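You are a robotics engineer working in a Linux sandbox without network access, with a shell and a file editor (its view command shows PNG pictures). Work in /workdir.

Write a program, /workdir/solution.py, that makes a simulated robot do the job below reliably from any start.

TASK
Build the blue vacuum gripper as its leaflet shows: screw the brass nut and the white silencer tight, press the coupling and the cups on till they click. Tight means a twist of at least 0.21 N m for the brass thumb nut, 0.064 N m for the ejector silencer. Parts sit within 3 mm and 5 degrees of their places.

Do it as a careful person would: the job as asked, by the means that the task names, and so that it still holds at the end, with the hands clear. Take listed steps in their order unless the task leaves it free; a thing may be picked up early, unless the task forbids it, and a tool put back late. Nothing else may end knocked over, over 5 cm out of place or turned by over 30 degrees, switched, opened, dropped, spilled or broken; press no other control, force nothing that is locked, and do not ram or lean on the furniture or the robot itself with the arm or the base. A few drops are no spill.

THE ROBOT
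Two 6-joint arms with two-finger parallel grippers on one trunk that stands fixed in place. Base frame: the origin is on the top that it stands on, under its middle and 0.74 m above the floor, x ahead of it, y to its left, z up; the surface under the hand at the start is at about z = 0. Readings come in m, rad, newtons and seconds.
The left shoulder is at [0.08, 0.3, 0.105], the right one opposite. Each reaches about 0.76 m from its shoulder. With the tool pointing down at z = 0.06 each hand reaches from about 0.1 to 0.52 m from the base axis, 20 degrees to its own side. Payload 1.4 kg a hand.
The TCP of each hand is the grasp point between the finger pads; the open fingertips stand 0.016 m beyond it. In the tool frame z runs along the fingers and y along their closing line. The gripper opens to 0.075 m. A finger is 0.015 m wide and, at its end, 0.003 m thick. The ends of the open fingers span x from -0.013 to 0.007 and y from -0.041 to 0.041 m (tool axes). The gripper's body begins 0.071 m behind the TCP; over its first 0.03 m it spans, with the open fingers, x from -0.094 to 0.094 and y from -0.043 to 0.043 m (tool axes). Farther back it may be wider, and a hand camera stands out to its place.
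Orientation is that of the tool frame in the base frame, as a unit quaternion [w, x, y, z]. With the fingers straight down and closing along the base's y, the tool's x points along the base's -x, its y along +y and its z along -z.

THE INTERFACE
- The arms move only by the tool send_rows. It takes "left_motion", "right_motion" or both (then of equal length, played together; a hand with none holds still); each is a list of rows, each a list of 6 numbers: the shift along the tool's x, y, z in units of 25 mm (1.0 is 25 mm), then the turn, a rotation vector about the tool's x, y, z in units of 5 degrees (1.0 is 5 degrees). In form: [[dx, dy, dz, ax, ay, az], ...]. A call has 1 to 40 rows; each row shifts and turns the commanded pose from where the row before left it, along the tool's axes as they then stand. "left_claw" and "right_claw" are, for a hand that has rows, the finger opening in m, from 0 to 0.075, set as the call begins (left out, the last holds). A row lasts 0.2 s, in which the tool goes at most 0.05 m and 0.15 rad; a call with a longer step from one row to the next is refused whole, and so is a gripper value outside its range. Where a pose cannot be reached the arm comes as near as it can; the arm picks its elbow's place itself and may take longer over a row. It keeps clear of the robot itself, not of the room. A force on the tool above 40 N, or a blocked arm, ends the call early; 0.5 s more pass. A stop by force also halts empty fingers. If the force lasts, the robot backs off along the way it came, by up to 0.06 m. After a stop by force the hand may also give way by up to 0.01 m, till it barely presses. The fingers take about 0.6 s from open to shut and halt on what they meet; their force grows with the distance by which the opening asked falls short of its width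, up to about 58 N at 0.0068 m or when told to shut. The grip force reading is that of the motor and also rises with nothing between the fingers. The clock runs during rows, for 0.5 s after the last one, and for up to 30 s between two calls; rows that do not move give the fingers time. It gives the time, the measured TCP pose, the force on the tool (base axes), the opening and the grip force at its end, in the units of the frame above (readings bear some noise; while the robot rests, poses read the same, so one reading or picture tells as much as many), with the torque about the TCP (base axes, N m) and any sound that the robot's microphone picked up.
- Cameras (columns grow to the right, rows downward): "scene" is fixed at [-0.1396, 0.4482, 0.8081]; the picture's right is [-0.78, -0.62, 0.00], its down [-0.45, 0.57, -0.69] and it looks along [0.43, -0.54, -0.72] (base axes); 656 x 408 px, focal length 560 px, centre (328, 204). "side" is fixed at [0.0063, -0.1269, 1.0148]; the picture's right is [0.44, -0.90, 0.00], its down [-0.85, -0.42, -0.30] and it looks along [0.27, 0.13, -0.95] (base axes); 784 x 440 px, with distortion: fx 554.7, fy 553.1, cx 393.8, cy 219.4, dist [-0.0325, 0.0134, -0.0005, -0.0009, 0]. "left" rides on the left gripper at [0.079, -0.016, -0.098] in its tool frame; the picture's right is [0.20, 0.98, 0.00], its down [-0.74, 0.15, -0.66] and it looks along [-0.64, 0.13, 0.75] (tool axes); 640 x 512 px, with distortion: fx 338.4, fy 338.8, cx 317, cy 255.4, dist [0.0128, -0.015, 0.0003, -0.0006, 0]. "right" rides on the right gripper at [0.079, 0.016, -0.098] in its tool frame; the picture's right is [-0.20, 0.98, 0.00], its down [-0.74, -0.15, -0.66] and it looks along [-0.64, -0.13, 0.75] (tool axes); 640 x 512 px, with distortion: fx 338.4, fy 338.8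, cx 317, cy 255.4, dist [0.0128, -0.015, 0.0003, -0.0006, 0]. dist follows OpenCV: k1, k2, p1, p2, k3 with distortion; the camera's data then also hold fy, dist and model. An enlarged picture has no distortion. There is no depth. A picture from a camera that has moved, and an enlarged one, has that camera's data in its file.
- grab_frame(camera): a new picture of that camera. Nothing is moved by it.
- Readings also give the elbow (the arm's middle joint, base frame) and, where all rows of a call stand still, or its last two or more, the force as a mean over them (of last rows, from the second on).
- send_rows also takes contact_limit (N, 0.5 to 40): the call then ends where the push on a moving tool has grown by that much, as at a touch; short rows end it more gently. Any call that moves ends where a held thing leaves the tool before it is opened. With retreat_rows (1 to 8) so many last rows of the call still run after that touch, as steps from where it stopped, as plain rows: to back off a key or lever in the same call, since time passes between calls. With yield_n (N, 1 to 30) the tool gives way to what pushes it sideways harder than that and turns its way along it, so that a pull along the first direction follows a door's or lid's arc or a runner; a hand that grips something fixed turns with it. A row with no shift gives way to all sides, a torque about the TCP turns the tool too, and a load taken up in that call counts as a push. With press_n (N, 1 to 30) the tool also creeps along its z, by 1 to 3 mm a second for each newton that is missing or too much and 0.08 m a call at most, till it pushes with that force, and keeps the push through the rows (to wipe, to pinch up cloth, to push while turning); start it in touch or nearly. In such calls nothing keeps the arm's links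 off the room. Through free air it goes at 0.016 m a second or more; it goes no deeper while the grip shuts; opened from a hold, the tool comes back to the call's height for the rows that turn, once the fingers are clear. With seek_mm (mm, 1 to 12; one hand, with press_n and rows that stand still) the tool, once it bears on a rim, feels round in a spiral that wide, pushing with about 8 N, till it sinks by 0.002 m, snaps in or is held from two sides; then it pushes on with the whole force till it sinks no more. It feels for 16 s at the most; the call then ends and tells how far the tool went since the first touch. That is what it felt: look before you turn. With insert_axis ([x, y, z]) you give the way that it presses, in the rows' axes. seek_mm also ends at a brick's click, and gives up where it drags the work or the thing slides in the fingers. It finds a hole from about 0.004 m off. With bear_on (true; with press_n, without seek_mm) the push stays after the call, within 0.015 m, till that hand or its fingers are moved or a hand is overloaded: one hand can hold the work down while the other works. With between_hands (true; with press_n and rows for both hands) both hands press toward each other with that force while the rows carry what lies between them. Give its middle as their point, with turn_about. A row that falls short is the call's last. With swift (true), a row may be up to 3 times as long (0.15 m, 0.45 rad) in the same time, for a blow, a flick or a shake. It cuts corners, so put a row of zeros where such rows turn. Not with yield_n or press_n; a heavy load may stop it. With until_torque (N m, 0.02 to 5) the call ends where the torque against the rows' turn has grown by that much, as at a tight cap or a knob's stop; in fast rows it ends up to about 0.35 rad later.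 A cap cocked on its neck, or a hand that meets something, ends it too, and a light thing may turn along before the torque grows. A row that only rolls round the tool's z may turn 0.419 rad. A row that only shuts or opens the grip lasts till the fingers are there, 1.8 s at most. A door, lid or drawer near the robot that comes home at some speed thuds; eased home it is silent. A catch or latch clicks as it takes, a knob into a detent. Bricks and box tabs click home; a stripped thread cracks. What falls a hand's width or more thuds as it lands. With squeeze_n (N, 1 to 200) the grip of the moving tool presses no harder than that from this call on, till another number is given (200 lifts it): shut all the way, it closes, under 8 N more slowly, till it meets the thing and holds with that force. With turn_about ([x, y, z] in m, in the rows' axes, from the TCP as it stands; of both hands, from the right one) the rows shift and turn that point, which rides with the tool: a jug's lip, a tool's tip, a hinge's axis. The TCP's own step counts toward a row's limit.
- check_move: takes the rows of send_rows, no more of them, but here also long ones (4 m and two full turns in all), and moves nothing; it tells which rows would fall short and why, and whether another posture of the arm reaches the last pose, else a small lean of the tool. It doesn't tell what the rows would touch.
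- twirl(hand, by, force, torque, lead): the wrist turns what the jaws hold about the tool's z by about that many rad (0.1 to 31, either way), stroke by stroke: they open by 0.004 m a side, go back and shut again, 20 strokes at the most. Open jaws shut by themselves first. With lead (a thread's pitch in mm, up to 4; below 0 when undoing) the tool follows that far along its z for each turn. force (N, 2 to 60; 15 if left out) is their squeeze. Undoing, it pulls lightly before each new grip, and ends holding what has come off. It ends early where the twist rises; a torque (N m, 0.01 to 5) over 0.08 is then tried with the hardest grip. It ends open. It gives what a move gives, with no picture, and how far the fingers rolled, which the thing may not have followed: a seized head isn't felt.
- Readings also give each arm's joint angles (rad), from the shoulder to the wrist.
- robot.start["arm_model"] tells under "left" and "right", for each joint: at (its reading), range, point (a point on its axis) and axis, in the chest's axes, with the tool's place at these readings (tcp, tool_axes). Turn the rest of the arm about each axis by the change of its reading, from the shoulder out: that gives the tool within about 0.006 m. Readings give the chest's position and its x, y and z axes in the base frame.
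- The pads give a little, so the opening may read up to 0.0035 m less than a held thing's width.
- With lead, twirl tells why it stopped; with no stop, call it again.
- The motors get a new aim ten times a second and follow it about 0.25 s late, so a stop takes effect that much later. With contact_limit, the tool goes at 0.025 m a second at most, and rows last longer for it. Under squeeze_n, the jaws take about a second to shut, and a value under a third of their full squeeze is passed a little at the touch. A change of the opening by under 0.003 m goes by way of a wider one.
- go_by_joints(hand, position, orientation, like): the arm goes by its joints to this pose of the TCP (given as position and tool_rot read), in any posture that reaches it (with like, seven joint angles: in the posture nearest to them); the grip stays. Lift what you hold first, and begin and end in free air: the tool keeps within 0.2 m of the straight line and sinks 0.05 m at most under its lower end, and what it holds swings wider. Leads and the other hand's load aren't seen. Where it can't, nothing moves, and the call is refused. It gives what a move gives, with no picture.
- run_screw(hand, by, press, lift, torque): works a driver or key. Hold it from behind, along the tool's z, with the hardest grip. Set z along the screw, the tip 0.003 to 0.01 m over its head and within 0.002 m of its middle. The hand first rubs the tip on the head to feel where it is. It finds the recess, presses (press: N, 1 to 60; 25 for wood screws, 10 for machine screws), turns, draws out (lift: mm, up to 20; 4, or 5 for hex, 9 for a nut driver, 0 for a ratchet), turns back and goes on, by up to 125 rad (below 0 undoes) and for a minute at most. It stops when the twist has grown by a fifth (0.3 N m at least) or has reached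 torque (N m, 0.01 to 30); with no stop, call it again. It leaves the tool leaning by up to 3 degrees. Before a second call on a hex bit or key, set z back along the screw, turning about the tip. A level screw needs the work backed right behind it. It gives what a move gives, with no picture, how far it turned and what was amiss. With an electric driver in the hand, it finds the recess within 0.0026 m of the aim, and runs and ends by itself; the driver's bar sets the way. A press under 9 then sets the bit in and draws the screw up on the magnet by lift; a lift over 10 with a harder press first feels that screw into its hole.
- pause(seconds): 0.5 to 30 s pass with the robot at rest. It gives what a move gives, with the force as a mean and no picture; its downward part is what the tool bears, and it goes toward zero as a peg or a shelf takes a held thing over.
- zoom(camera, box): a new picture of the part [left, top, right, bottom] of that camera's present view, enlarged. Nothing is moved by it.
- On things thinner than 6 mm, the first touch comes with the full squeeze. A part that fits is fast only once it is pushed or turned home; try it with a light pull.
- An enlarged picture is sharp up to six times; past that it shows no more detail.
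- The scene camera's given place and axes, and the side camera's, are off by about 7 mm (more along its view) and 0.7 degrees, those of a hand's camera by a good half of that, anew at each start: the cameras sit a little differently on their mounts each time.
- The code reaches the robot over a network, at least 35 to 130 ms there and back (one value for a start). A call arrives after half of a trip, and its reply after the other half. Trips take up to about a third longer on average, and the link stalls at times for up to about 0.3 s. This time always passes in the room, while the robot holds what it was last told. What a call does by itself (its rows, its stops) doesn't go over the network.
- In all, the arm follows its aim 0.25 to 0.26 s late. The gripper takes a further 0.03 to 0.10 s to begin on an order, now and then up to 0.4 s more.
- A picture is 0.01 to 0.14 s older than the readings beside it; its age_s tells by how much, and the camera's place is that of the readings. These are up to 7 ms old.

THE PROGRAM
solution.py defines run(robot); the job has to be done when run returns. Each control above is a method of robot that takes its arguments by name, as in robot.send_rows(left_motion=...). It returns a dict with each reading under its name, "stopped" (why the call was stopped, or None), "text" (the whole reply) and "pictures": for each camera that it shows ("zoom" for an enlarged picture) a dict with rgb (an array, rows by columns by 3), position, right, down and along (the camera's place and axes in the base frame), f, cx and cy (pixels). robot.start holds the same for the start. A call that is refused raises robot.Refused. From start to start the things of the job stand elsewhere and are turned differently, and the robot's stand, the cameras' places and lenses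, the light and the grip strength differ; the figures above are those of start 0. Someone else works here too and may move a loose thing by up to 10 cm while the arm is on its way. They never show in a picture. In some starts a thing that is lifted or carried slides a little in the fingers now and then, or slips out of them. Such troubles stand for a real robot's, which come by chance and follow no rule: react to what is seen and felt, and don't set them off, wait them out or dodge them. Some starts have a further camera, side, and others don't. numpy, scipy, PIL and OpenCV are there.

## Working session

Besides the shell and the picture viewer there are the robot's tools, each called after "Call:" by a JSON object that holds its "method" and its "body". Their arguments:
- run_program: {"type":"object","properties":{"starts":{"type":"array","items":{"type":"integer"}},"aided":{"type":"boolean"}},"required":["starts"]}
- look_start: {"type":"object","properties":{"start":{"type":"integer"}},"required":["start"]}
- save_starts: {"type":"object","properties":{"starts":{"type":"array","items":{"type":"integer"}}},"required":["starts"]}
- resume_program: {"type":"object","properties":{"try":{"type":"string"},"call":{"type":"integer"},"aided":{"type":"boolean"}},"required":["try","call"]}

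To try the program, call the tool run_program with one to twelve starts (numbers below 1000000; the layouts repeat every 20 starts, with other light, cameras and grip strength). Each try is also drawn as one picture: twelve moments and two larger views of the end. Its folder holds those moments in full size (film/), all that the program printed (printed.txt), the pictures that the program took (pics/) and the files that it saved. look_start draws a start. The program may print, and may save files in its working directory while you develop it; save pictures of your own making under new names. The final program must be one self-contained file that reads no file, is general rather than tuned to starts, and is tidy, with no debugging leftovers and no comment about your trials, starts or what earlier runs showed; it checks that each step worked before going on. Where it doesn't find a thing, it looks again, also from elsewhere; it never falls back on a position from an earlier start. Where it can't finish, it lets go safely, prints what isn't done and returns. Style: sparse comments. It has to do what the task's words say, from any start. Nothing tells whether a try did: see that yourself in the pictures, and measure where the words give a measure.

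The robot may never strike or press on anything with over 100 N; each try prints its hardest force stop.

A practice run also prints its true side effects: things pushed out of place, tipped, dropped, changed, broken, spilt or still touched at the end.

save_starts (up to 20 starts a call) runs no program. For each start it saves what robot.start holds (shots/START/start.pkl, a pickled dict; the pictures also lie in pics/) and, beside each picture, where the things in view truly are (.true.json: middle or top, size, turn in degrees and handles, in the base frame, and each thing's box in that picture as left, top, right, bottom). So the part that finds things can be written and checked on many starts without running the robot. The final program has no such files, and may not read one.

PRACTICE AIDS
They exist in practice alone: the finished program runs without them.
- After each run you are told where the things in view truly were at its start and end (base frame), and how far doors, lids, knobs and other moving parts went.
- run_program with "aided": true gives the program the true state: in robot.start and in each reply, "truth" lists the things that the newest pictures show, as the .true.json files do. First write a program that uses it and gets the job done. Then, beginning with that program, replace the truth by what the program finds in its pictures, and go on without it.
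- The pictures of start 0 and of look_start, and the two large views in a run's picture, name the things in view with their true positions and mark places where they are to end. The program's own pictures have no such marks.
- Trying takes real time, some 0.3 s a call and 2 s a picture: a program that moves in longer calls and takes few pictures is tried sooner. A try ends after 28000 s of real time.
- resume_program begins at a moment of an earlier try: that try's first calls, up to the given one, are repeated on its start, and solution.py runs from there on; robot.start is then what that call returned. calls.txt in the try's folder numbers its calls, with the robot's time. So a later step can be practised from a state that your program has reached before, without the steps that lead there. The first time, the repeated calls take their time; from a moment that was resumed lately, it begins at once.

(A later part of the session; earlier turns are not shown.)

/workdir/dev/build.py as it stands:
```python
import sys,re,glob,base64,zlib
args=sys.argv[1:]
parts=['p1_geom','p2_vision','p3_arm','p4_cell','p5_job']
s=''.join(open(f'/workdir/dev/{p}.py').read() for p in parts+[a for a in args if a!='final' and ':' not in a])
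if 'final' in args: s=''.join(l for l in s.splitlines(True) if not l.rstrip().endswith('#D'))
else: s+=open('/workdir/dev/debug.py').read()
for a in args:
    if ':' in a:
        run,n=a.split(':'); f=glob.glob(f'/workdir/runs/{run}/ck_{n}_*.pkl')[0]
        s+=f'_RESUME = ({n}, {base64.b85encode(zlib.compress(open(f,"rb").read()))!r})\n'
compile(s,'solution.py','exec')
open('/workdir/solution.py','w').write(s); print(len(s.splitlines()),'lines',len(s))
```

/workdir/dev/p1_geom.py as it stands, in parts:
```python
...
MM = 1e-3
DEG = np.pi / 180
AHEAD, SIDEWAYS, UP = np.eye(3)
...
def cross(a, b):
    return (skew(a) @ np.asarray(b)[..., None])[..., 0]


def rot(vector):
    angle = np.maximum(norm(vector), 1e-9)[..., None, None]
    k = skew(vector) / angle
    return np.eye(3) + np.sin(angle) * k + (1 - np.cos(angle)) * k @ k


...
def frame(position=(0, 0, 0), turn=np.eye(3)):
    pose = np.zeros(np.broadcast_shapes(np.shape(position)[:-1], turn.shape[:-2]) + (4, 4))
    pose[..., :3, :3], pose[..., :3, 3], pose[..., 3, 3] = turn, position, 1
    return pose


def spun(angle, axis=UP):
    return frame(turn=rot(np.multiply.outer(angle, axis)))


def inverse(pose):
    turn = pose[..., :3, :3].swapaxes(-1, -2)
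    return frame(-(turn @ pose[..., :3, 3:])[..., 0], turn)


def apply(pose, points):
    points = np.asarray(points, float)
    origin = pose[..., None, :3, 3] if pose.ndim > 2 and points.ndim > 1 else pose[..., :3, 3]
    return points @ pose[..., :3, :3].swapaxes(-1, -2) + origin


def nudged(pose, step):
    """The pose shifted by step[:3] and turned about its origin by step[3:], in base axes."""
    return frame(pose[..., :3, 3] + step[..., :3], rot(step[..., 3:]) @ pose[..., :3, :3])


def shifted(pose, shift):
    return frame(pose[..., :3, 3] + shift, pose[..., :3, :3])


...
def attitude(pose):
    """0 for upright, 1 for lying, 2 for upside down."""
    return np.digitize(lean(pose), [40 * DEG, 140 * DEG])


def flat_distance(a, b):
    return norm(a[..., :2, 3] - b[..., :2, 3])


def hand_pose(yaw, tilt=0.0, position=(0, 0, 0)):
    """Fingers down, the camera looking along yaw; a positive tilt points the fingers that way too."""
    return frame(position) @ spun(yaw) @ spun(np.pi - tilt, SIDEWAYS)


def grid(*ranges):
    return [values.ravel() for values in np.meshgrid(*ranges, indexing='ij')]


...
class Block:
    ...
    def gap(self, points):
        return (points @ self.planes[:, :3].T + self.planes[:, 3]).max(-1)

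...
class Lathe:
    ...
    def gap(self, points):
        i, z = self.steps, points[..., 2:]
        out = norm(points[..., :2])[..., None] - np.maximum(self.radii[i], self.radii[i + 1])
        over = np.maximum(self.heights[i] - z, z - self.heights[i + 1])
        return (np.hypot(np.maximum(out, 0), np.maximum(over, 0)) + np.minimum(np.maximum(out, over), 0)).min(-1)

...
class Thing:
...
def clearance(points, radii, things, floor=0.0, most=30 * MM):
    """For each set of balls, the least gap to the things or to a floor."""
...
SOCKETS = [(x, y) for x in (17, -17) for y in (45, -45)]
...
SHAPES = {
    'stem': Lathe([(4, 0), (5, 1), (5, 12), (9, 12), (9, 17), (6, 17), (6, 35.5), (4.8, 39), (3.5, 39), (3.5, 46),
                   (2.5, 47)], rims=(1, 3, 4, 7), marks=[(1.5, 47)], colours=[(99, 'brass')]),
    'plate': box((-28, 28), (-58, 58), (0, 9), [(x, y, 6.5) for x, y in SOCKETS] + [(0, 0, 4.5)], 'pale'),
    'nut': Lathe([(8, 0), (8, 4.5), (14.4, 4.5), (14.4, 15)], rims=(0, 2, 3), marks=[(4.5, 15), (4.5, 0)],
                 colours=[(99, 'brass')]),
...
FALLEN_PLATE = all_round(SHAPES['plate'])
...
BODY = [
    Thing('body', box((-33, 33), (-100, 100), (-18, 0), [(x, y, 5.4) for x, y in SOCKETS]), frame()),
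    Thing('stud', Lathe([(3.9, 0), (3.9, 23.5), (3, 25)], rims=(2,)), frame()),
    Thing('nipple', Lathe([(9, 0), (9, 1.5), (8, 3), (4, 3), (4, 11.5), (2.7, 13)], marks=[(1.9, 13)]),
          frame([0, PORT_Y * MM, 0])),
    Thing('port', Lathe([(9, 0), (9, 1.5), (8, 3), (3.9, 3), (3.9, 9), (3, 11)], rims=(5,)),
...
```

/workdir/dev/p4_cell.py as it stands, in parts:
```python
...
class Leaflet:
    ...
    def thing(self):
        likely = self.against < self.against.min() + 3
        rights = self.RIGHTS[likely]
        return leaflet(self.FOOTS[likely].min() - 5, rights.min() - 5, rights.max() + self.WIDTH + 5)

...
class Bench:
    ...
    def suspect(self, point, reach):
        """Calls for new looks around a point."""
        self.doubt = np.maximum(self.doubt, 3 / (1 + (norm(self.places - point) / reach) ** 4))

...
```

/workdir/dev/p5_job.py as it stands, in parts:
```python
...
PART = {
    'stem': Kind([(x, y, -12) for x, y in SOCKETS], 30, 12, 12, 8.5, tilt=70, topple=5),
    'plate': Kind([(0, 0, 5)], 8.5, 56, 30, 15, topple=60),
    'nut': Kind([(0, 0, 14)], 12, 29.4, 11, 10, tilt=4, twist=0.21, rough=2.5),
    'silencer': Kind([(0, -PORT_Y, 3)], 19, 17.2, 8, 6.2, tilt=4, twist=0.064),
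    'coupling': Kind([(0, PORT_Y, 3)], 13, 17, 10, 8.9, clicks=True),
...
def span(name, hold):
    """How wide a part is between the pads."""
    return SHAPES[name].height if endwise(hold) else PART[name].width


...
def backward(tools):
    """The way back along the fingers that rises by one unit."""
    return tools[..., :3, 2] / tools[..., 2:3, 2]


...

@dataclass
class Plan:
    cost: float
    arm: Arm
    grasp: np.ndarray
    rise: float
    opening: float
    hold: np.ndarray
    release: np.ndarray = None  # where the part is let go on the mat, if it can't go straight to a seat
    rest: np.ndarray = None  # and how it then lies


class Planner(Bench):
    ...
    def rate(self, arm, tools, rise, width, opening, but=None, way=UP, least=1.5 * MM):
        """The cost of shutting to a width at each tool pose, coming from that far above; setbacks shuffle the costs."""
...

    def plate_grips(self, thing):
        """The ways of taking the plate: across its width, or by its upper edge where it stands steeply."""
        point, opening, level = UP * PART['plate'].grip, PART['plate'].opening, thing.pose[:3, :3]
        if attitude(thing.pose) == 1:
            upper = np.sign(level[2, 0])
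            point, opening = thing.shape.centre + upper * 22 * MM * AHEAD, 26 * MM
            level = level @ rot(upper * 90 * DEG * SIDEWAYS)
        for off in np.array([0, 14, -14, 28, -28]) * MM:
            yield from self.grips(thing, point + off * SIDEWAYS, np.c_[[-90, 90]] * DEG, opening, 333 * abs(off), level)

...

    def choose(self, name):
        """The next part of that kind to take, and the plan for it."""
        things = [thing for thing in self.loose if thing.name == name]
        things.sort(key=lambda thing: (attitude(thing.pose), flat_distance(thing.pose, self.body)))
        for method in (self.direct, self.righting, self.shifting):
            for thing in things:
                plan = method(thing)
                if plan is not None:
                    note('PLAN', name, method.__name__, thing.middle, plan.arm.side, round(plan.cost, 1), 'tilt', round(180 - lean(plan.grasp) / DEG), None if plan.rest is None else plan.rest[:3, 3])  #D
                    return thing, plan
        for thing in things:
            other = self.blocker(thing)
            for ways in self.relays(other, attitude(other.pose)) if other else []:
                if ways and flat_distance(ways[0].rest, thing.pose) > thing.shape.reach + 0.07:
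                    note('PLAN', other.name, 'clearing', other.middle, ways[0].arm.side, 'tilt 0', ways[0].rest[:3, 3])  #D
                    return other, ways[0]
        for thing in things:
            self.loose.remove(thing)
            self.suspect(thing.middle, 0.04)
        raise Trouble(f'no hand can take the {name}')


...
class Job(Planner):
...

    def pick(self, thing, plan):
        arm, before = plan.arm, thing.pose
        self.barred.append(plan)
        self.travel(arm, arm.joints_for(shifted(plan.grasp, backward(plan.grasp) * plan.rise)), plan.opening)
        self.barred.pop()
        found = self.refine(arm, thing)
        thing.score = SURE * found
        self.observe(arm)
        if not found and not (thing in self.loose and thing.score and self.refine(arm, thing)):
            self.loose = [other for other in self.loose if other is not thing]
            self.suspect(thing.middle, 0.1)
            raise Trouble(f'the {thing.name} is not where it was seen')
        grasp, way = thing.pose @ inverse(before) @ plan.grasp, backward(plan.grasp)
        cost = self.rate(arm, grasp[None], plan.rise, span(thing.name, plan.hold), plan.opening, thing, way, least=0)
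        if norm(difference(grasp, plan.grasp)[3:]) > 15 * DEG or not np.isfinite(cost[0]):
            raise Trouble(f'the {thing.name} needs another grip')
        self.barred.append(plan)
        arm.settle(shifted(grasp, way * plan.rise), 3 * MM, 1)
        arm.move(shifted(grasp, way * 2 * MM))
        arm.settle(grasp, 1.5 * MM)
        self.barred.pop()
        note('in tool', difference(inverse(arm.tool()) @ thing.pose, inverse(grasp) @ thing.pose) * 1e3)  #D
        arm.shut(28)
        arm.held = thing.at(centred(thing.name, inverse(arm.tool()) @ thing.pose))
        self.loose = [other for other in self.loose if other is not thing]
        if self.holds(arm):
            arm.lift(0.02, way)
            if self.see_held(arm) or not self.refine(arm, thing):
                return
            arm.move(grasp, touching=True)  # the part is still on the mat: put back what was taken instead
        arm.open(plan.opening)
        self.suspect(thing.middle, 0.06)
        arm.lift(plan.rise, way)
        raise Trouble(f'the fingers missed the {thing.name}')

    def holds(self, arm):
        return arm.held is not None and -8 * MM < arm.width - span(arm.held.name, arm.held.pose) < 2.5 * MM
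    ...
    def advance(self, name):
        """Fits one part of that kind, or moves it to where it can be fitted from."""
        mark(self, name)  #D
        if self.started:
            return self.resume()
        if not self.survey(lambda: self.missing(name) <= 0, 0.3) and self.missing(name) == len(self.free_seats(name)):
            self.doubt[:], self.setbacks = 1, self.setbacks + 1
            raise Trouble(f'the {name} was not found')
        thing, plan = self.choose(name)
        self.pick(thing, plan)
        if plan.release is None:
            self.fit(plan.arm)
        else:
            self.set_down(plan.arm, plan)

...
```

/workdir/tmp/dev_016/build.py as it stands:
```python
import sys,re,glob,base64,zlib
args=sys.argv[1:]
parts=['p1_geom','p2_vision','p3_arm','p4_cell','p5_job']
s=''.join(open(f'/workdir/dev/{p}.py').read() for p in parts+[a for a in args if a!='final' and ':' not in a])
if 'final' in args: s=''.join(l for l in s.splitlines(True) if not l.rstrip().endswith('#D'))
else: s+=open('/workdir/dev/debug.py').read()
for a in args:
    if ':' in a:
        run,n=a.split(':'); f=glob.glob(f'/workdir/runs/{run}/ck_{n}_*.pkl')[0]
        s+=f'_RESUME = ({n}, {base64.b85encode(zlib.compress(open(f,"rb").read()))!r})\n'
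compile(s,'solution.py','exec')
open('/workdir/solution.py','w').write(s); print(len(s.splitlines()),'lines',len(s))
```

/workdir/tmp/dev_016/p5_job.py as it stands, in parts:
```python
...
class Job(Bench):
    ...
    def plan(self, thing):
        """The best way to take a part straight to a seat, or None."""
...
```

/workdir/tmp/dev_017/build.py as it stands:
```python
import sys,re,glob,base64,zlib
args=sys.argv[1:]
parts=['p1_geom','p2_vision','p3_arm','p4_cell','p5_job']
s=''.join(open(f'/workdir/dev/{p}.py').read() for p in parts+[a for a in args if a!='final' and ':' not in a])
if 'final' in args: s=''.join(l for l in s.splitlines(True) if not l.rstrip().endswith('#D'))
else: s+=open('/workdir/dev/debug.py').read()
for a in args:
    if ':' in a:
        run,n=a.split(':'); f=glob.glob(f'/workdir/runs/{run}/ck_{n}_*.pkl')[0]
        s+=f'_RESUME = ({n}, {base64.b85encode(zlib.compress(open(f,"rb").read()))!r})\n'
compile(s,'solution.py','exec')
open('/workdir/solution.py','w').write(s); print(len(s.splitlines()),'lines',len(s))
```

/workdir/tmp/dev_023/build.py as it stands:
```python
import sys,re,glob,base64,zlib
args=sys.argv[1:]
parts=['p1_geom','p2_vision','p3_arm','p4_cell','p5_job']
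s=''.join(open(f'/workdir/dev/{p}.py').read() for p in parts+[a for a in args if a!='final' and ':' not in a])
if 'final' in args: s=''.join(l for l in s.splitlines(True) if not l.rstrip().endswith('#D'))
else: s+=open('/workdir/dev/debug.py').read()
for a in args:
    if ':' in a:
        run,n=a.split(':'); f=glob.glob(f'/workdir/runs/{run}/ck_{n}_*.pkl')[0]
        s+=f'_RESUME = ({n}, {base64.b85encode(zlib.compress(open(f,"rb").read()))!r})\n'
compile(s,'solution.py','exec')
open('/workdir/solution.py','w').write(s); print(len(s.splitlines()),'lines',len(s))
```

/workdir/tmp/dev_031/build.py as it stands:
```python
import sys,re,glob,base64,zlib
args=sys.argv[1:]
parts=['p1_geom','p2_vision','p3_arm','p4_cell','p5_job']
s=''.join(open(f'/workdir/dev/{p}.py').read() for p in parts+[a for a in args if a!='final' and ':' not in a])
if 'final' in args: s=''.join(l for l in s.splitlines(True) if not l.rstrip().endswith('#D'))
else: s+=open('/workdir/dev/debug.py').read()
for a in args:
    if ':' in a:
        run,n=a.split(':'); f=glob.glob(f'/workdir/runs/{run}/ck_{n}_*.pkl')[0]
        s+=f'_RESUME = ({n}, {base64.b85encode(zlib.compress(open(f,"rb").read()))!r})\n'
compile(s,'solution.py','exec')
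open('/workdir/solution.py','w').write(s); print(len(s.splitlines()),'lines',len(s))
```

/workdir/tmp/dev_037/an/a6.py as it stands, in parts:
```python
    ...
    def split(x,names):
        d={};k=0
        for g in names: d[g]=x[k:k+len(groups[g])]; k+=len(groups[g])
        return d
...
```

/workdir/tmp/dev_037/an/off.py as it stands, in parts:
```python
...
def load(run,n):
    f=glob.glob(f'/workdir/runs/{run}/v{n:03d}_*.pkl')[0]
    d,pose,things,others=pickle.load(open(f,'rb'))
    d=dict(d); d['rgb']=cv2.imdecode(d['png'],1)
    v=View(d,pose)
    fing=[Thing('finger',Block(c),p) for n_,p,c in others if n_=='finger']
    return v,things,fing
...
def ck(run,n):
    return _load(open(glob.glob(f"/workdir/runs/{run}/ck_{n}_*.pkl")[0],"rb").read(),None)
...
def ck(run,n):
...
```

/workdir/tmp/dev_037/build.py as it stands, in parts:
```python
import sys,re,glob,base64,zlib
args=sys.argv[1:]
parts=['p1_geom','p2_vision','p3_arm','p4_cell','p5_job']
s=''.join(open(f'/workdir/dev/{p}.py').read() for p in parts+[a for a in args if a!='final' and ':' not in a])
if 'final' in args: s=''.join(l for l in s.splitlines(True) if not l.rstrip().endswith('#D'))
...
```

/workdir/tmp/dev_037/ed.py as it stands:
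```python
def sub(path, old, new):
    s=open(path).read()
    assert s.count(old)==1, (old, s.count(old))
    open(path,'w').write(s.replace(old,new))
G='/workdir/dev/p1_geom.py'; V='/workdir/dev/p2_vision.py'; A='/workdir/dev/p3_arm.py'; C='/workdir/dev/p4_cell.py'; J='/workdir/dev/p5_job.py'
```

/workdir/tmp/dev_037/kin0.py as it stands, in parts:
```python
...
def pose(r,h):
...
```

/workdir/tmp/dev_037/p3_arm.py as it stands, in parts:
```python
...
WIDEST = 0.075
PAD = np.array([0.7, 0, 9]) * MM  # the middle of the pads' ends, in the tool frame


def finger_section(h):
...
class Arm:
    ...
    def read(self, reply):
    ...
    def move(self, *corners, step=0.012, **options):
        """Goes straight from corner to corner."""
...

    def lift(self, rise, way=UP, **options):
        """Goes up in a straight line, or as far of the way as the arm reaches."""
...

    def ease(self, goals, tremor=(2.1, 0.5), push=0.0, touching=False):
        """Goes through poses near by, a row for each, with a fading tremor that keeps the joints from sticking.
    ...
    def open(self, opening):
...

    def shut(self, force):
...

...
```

```bash
cd /workdir && python - <<'P'
import cv2,glob,numpy as np
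ims=[]
for s in (342,344,346,360,361,363,365,367):
    f=sorted(glob.glob(f'runs/039_start{s}/v*_observe.jpg'))[-1]
    im=cv2.imread(f); im=cv2.resize(im,(480,384)); cv2.putText(im,str(s),(4,374),0,1,(255,0,255),2); ims.append(im)
cv2.imwrite('/tmp/v.png',np.vstack([np.hstack(ims[:4]),np.hstack(ims[4:])]))
P
grep -E "DROP|PLAN|TROUBLE|held" runs/039_start360/log.txt | tail -22 | cut -c1-170; cat dev/an/off.py; cat dev/an/edge.py
```

```text
[215 #131] held plate [0.72, 0.72, 0.72] 2 153 [ 1.3  0.2 18.9]mm [ 0.4  0.2  0.4  1.5 -2.2 -1. ] axis [2.9 1.5]
[221 #133] DROP plate [ 373.  -179.4   96.7]mm body [340.6 -55.9  44.5]mm
[232 #140] PLAN plate direct [ 389.7 -186.9    3.9]mm right 12.9 tilt 30 None
[245 #149] held plate [0.85, 0.85, 0.85] 2 184 [-4.4  0.2 26.6]mm [ 0.9  0.2  0.6 -0.2  3.1  5.6] axis [-503.8   -3. ]
[251 #152] DROP plate [ 347.6 -125.   104.8]mm body [340.6 -55.9  44.5]mm
[260 #157] PLAN plate direct [ 349.5 -187.    33.8]mm right 6 tilt 28 None
[278 #165] held plate [0.62, 0.79, 0.79] 2 189 [ 1.6  0.2 18.8]mm [1.2 0.2 0.6 1.7 0.3 1.6] axis [1.5 1.7]
[286 #167] TROUBLE the right arm was stopped: stopped in row 29 (right hand): the held thing left the tool; the commanded pose is now the measured one
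[290 #170] PLAN plate direct [ 370.1 -196.2    5.2]mm right 11.6 tilt 31 None
[306 #179] TROUBLE the fingers missed the plate
[311 #182] PLAN plate direct [ 351.1 -182.4    5.2]mm right 22.3 tilt 31 None
[328 #191] TROUBLE the fingers missed the plate
[332 #194] PLAN plate shifting [ 341.4 -166.4    5.3]mm left 23.6 tilt 43 [213.7  92.1   0. ]mm
[367 #207] held plate [0.27, 0.31, 0.34] 28 71 [13.7 -0.1 43.5]mm [-2.6 -0.1  1.2  0.6 -2.6 -2.9] axis [670.   -1.5]
[372 #211] TROUBLE the fingers missed the plate
[387 #215] PLAN plate shifting [ 340.3 -166.4    5.9]mm left 23.7 tilt 37 [213.7  92.1   0. ]mm
[424 #226] held plate [0.24, 0.78, 0.78] 2 166 [15.2 -0.2 32.5]mm [-3.  -0.2 -1.5 -0.7 -1.1  0.7] axis [593.9  -0.2]
[424 #226] TROUBLE no free way for the left arm
[424 #226] TROUBLE no free way for the left arm
[424 #226] TROUBLE no free way for the left arm
[424 #226] TROUBLE no free way for the left arm
[424 #226] TROUBLE no free way for the left arm
import pickle,os,sys,glob,cv2,numpy as np
os.chdir('/tmp')
exec(open('/workdir/solution.py').read())
KEEP=False
def load(run,n):
    f=glob.glob(f'/workdir/runs/{run}/v{n:03d}_*.pkl')[0]
    d,pose,things,others=pickle.load(open(f,'rb'))
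    d=dict(d); d['rgb']=cv2.imdecode(d['png'],1)
    v=View(d,pose)
    fing=[Thing('finger',Block(c),p) for n_,p,c in others if n_=='finger']
    return v,things,fing
def draw(v,things,others=(),z=1,box=None,joined=False):
    im=(255*(v.pic['rgb'][:,:,::-1]/255.)**.7).astype(np.uint8).copy()
    im=cv2.resize(im,None,fx=z,fy=z,interpolation=cv2.INTER_CUBIC)
    P=[]
    for g in ([things] if joined else [[t] for t in things]):
        for p in outline(v,g,others)[1]:
            P.append(p); cv2.circle(im,tuple((((p+.5)*z-.5)*8).round().astype(int).tolist()),10,(0,0,255),-1,16,3)
    if box and P:
        c=((np.min(P,0)+np.max(P,0))/2*z); im=cv2.getRectSubPix(im,(box,box),tuple(c.tolist()))
    return im
def sheet(ims,n):
    while len(ims)%n: ims.append(0*ims[0])
    cv2.imwrite('/tmp/v.png',np.vstack([np.hstack(ims[k:k+n]) for k in range(0,len(ims),n)]))
def ck(run,n):
    return _load(open(glob.glob(f"/workdir/runs/{run}/ck_{n}_*.pkl")[0],"rb").read(),None)
def fit_shape(make,p0,steps,cases,rounds=4):
    """cases: (view, pose, others, spread)"""
    p=np.array(p0,float); poses=[c[1] for c in cases]
    def score(p,keep=False):
        sh=make(p); tot=0
        for i,(v,_,o,sp) in enumerate(cases):
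            f=fit_pose([v],[Thing('x',sh,poses[i])],o,0,sp,0.8*MM)
            if keep: poses[i]=f.pose
            _,px,nr=outline(v,[Thing('x',sh,f.pose)],o)
            c=norm(sample(v.signal,(px+nr)[None])-sample(v.signal,(px-nr)[None]))[0]
            tot+=(c/(c+.7)).mean()
        return tot/len(cases)
    best=score(p,True)
    for r in range(rounds):
        for k,s in enumerate(steps):
            for d in (1,-1):
                while s:
                    q=p.copy(); q[k]+=d*s/(1+r)
                    sc=score(q)
                    if sc>best+1e-4: p=q; best=max(sc,score(p,True))
                    else: break
        print(r,round(best,3),np.round(p,2).tolist(),flush=True)
    return p,poses
_ck=ck
def ck(run,n):
    j=_ck(run,n)
    if not hasattr(j,'leaflet'):
        j.leaflet=Leaflet()
        for f in sorted(glob.glob(f'/workdir/runs/{run}/v*_observe.pkl'))[:12]:
            v=load(run,int(f.split('/')[-1][1:4]))[0]; j.leaflet.observe(v,j.body,v.colours()['mat'])
    if not hasattr(j,'barred'): j.barred=[]
    return j

_ck2=ck
def ck(run,n):
    j=_ck2(run,n)
    for a in j.arms: a.camera_middle=np.array([86, 16 * a.inward, -106]) * MM
    return j
exec(open('/workdir/dev/an/off.py').read())
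import time
def note(*a,level=0): print(*[np.round(x,3) if isinstance(x,np.ndarray) else x for x in a])
for run,c,n in (('035_start332',166,206),('035_start337',133,162),('035_start320',173,182)):
    sys.path.insert(0,'/workdir/dev')
    from at import index
    cks=sorted(int(f.split('/')[-1].split('_')[1]) for f in glob.glob(f'/workdir/runs/{run}/ck_*'))
    j=ck(run,max(k for k in cks if k<n)); f=index(run)[n]
    v=load(run,int(f.split('/')[-1][1:4]))[0]
    import re
    side=[l.split()[3] for l in open(f'/workdir/runs/{run}/log.txt') if re.match(rf'\[\d+ #{n}\] observe',l)][0]
    arm=[a for a in j.arms if a.side==side][0]
    arm.motor,arm.drag,arm.width=arm.joints_for(v.pose@inverse(inverse(arm.tool())@arm.camera()),margin=-0.1),np.zeros(6),0.075
    o=j.other(arm); o.motor=j.parking(o)
    j.seek_plate(arm,v,v.colours())
    for k in range(4):
        t=time.time()
        try: thing,plan=j.choose('plate')
        except Trouble as e: print(e, time.time()-t); break
        print('  t',round(time.time()-t,1), None if plan.release is None else (round(lean(plan.release)/DEG)))
        if plan.release is None: break
        thing.pose=plan.rest
```

View /tmp/v.png

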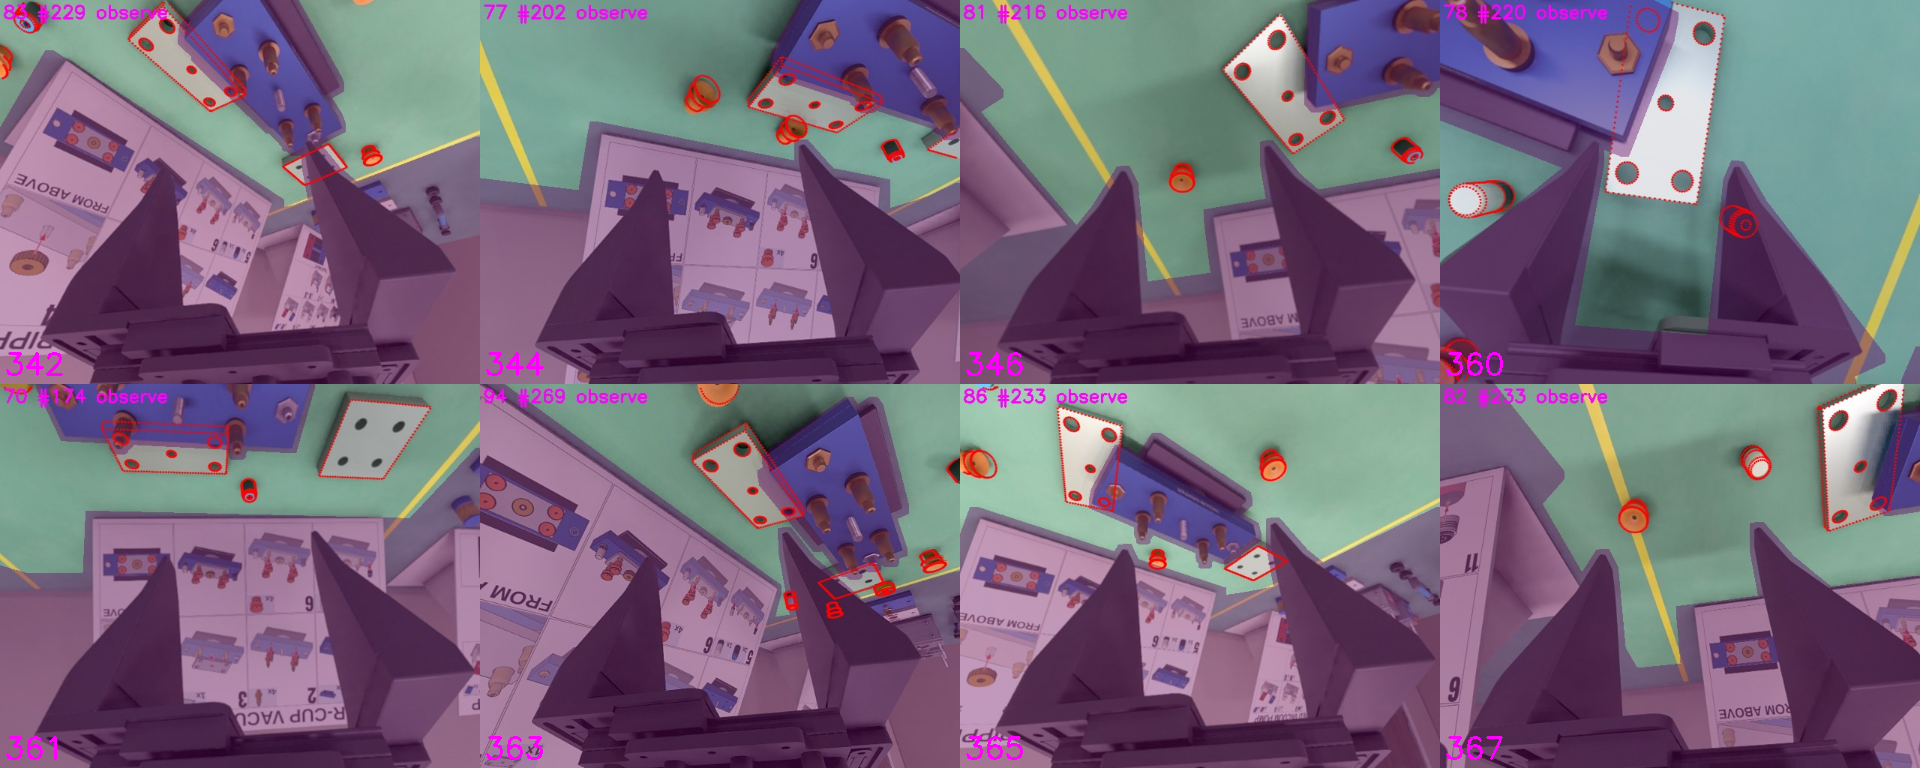

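```bash
cd /workdir && rm -rf tmp/dev_039 && cp -r dev tmp/dev_039 && python - <<'P'
exec(open('/workdir/dev/ed.py').read())
sub(A,'''PAD = np.array([0.7, 0, 9]) * MM  # the middle of the pads' ends, in the tool frame
''','''PAD = np.array([0.7, 0, 9]) * MM  # the middle of the pads' ends, in the tool frame
TIP = np.array([7, 0, 16.4]) * MM  # the square corner of the shut fingers
''')
sub(J,'''@dataclass
class Plan:''','''def towed(pose, hook, pull, count=8):
    """The poses that the plate slides through when it is pulled along by a point on it."""
    poses = [pose]
    for _ in range(count):
        lever = cross(UP, poses[-1][:3, :3] @ hook)
        turn = lever @ pull / (lever @ lever + SHAPES['plate'].reach ** 2 / 3)
        poses.append(nudged(poses[-1], np.r_[pull - turn * lever, turn * UP] / count))
    return np.array(poses)


@dataclass
class Plan:''')
sub(J,'''    rest: np.ndarray = None  # and how it then lies
''','''    rest: np.ndarray = None  # and how it then lies
    pull: np.ndarray = None  # how far it is dragged, if it can't be lifted
''')
sub(J,'''        point, opening, level = UP * PART['plate'].grip, PART['plate'].opening, thing.pose[:3, :3]
        if attitude''','''        if self.berth(shifted(thing.pose, 24 * MM * UP)) < -1.5 * MM:
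            return
        point, opening, level = UP * PART['plate'].grip, PART['plate'].opening, thing.pose[:3, :3]
        if attitude''')
sub(J,'''    def plate_grips(self, thing):''','''    def berth(self, pose):
        """How far the plate is from the body in that pose."""
        return BODY[0].shape.gap(apply(inverse(self.body) @ pose, FALLEN_PLATE.lines[:, :3])).min()

    def plate_grips(self, thing):''')
sub(J,'''    def choose(self, name):
        """The next part of that kind to take, and the plan for it."""
        things = [thing for thing in self.loose if thing.name == name]
        things.sort(key=lambda thing: (attitude(thing.pose), flat_distance(thing.pose, self.body)))
        for method in (self.direct, self.righting, self.shifting):
''','''    def pulls(self, thing):
        """The holes that the plate can be dragged away from the body by, and whereto; the best come first."""
        fixtures, others, options = self.fixtures(), [other for other in self.loose if other is not thing], []
        for hole, heading, length in product(SOCKETS + [(0, 0)], np.arange(0, 360, 20) * DEG, (0.035, 0.06)):
            hook, pull = np.array([*hole, 7]) * MM, rot(UP * heading)[:, 0] * length
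            poses = towed(thing.pose, hook, pull)
            rims = apply(poses, SHAPES['plate'].lines[:, :3])
            fixed, loose = (clearance(rims, np.zeros(1), things, -1) for things in (fixtures, others))
            before, after = (self.berth(pose) for pose in shifted(poses[[0, -1]], 24 * MM * UP))
            if fixed.min() > min(fixed[0], 8 * MM) - 2 * MM and fixed[-1] > 5 * MM and after > before + 8 * MM:
                options.append((min(after, 0.03) - 0.03 * (loose < 3 * MM).mean() - 0.1 * length, hook, pull))
        return [option[1:] for option in sorted(options, key=lambda option: -option[0])]

    def towing(self, thing):
        """A plan that drags a plate clear of the body with the shut fingertips, or None."""
        if thing.name != 'plate' or attitude(thing.pose) or self.berth(shifted(thing.pose, 24 * MM * UP)) > 0.02:
            return None
        hands, rise = hand_pose(*grid(np.arange(0, 360, 30) * DEG, np.array([15, 30]) * DEG)) @ frame(-TIP), 0.025
        for hook, pull in self.pulls(thing)[:20]:
            tools = shifted(hands, apply(thing.pose, hook))
            costs = np.array([sum(self.rate(arm, shifted(tools, pull * share), rise, 0, 0, thing, backward(tools))
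                                  for share in (0, 0.5, 1)) for arm in self.arms])
            side, k = np.unravel_index(costs.argmin(), costs.shape)
            if np.isfinite(costs.min()):
                return Plan(costs.min(), self.arms[side], tools[k], rise, 0, inverse(tools[k]) @ thing.pose, pull=pull)

    def choose(self, name):
        """The next part of that kind to take, and the plan for it."""
        things = [thing for thing in self.loose if thing.name == name]
        things.sort(key=lambda thing: (attitude(thing.pose), flat_distance(thing.pose, self.body)))
        for method in (self.direct, self.righting, self.towing, self.shifting):
''')
sub(J,"None if plan.rest is None else plan.rest[:3, 3])  #D\n                    return thing, plan","plan.pull if plan.rest is None else plan.rest[:3, 3], apply(inverse(plan.hold), TIP))  #D\n                    return thing, plan")
sub(J,'''    def pick(self, thing, plan):
        arm, before = plan.arm, thing.pose
''','''    def approach(self, thing, plan):
        """Brings the fingers to the part, after a close look at it; gives the tool's pose there."""
        arm, before = plan.arm, thing.pose
''')
sub(J,'''        cost = self.rate(arm, grasp[None], plan.rise, span(thing.name, plan.hold), plan.opening, thing, way, least=0)
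''','''        width = min(span(thing.name, plan.hold), plan.opening)
        cost = self.rate(arm, grasp[None], plan.rise, width, plan.opening, thing, way, least=0)
''')
sub(J,'''inverse(grasp) @ thing.pose) * 1e3)  #D
        arm.shut(28)
''','''inverse(grasp) @ thing.pose) * 1e3)  #D
        return grasp

    def tow(self, thing, plan):
        arm, hooked = plan.arm, self.approach(thing, plan)
        self.loose = [other for other in self.loose if other is not thing]
        self.suspect(thing.middle + plan.pull, 0.06)
        arm.ease([hooked] * 5, (1.6, 0.7), np.linspace(1, 4, 5), touching=True)
        arm.move(shifted(hooked, plan.pull), step=6 * MM, push=4, wait=1, touching=True)
        arm.lift(plan.rise)

    def pick(self, thing, plan):
        arm, grasp, way = plan.arm, self.approach(thing, plan), backward(plan.grasp)
        arm.shut(28)
''')
sub(J,'''        thing, plan = self.choose(name)
        self.pick(thing, plan)
''','''        thing, plan = self.choose(name)
        if plan.pull is not None:
            return self.tow(thing, plan)
        self.pick(thing, plan)
''')
P
python dev/build.py && cat > dev/an/tow.py <<'P'
exec(open('/workdir/dev/an/off.py').read())
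import time,re
def note(*a,level=0): print('   ',*[np.round(x,3) if isinstance(x,np.ndarray) else x for x in a])
for s in map(int,sys.argv[1:]):
    run=f'039_start{s}'
    cks=sorted(int(f.split('/')[-1].split('_')[1]) for f in glob.glob(f'/workdir/runs/{run}/ck_*'))
    j=ck(run,cks[-1]); f=sorted(glob.glob(f'/workdir/runs/{run}/v*_observe.pkl'))[-1]
    things=pickle.load(open(f,'rb'))[2]
    j.loose=[Thing(t[0],SHAPES[t[0]],t[1],2) for t in things]; j.setbacks=0; j.barred=[]
    print(s)
    for k in range(4):
        t=time.time()
        try: thing,plan=j.choose('plate')
        except Trouble as e: print(e, time.time()-t); break
        print('      t',round(time.time()-t,1),'berth',round(j.berth(shifted(thing.pose,24*MM*UP))*1e3))
        if plan.pull is not None:
            p=towed(thing.pose,apply(inverse(plan.hold),TIP),plan.pull)[-1]
            thing.pose=frame([*p[:2,3],0])@spun(np.arctan2(p[1,1],p[0,1])-np.pi/2)
        elif plan.release is None: break
        else: thing.pose=plan.rest
P
export OMP_NUM_THREADS=1; python dev/an/tow.py 342 344 346 360 > /tmp/a.txt 2>&1 & python dev/an/tow.py 361 363 365 367 > /tmp/b.txt 2>&1; wait; cat /tmp/a.txt /tmp/b.txt
```

```text
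2261 lines 117132
342
    PLAN plate towing [ 0.4 -0.1  0. ] right 6.9 tilt 15 [0. 0. 0.] [-0. -0.  0.]
      t 0.6 berth -2
    PLAN plate direct [ 0.4 -0.1  0. ] right 6.8 tilt 0 None [-0. -0.  0.]
      t 0.1 berth 32
344
    PLAN plate towing [ 0.4 -0.2  0. ] right 7.8 tilt 15 [0. 0. 0.] [0. 0. 0.]
      t 3.1 berth 2
    PLAN plate direct [ 0.4 -0.2  0. ] right 18.0 tilt 10 None [-0.  0.  0.]
      t 2.4 berth 30
346
    PLAN plate towing [ 0.3 -0.2  0. ] right 11.7 tilt 15 [ 0.  -0.1  0. ] [-0. -0.  0.]
      t 0.5 berth -8
    PLAN plate direct [ 0.4 -0.3  0. ] right 5.2 tilt 0 None [-0.  0.  0.]
      t 0.0 berth 32
360
    PLAN plate towing [ 0.3 -0.2  0. ] right 6.5 tilt 15 [-0.1 -0.   0. ] [-0.  0.  0.]
      t 1.8 berth -8
    PLAN plate direct [ 0.3 -0.2  0. ] right 16.8 tilt 20 None [-0.  0.  0.]
      t 1.9 berth 3
361
    PLAN plate towing [ 0.4 -0.1  0. ] right 6.9 tilt 15 [0. 0. 0.] [-0.  0.  0.]
      t 2.9 berth -1
    PLAN plate direct [ 0.4 -0.1  0. ] right 6.9 tilt 0 None [-0.  0.  0.]
      t 0.1 berth 33
363
    PLAN plate towing [ 0.3 -0.2  0. ] right 6.7 tilt 15 [0. 0. 0.] [-0.  0.  0.]
      t 2.8 berth 0
    PLAN plate direct [ 0.3 -0.2  0. ] right 5.8 tilt 0 None [-0.  0.  0.]
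      t 0.1 berth 33
365
    PLAN plate towing [ 0.4 -0.2  0. ] right 12.8 tilt 15 [-0.  -0.1  0. ] [ 0. -0.  0.]
      t 0.8 berth -7
    PLAN plate direct [ 0.3 -0.2  0. ] right 17.1 tilt 0 None [ 0. -0.  0.]
      t 2.0 berth 18
367
    PLAN plate towing [ 0.3 -0.3  0. ] right 7.3 tilt 15 [-0. -0.  0.] [ 0. -0.  0.]
      t 1.8 berth -6
    PLAN plate direct [ 0.2 -0.3  0. ] right 22.3 tilt 10 None [-0. -0.  0.]
      t 1.6 berth 4
```

```bash
cd /workdir && python dev/build.py x7
```

```text
2298 lines 118614
```

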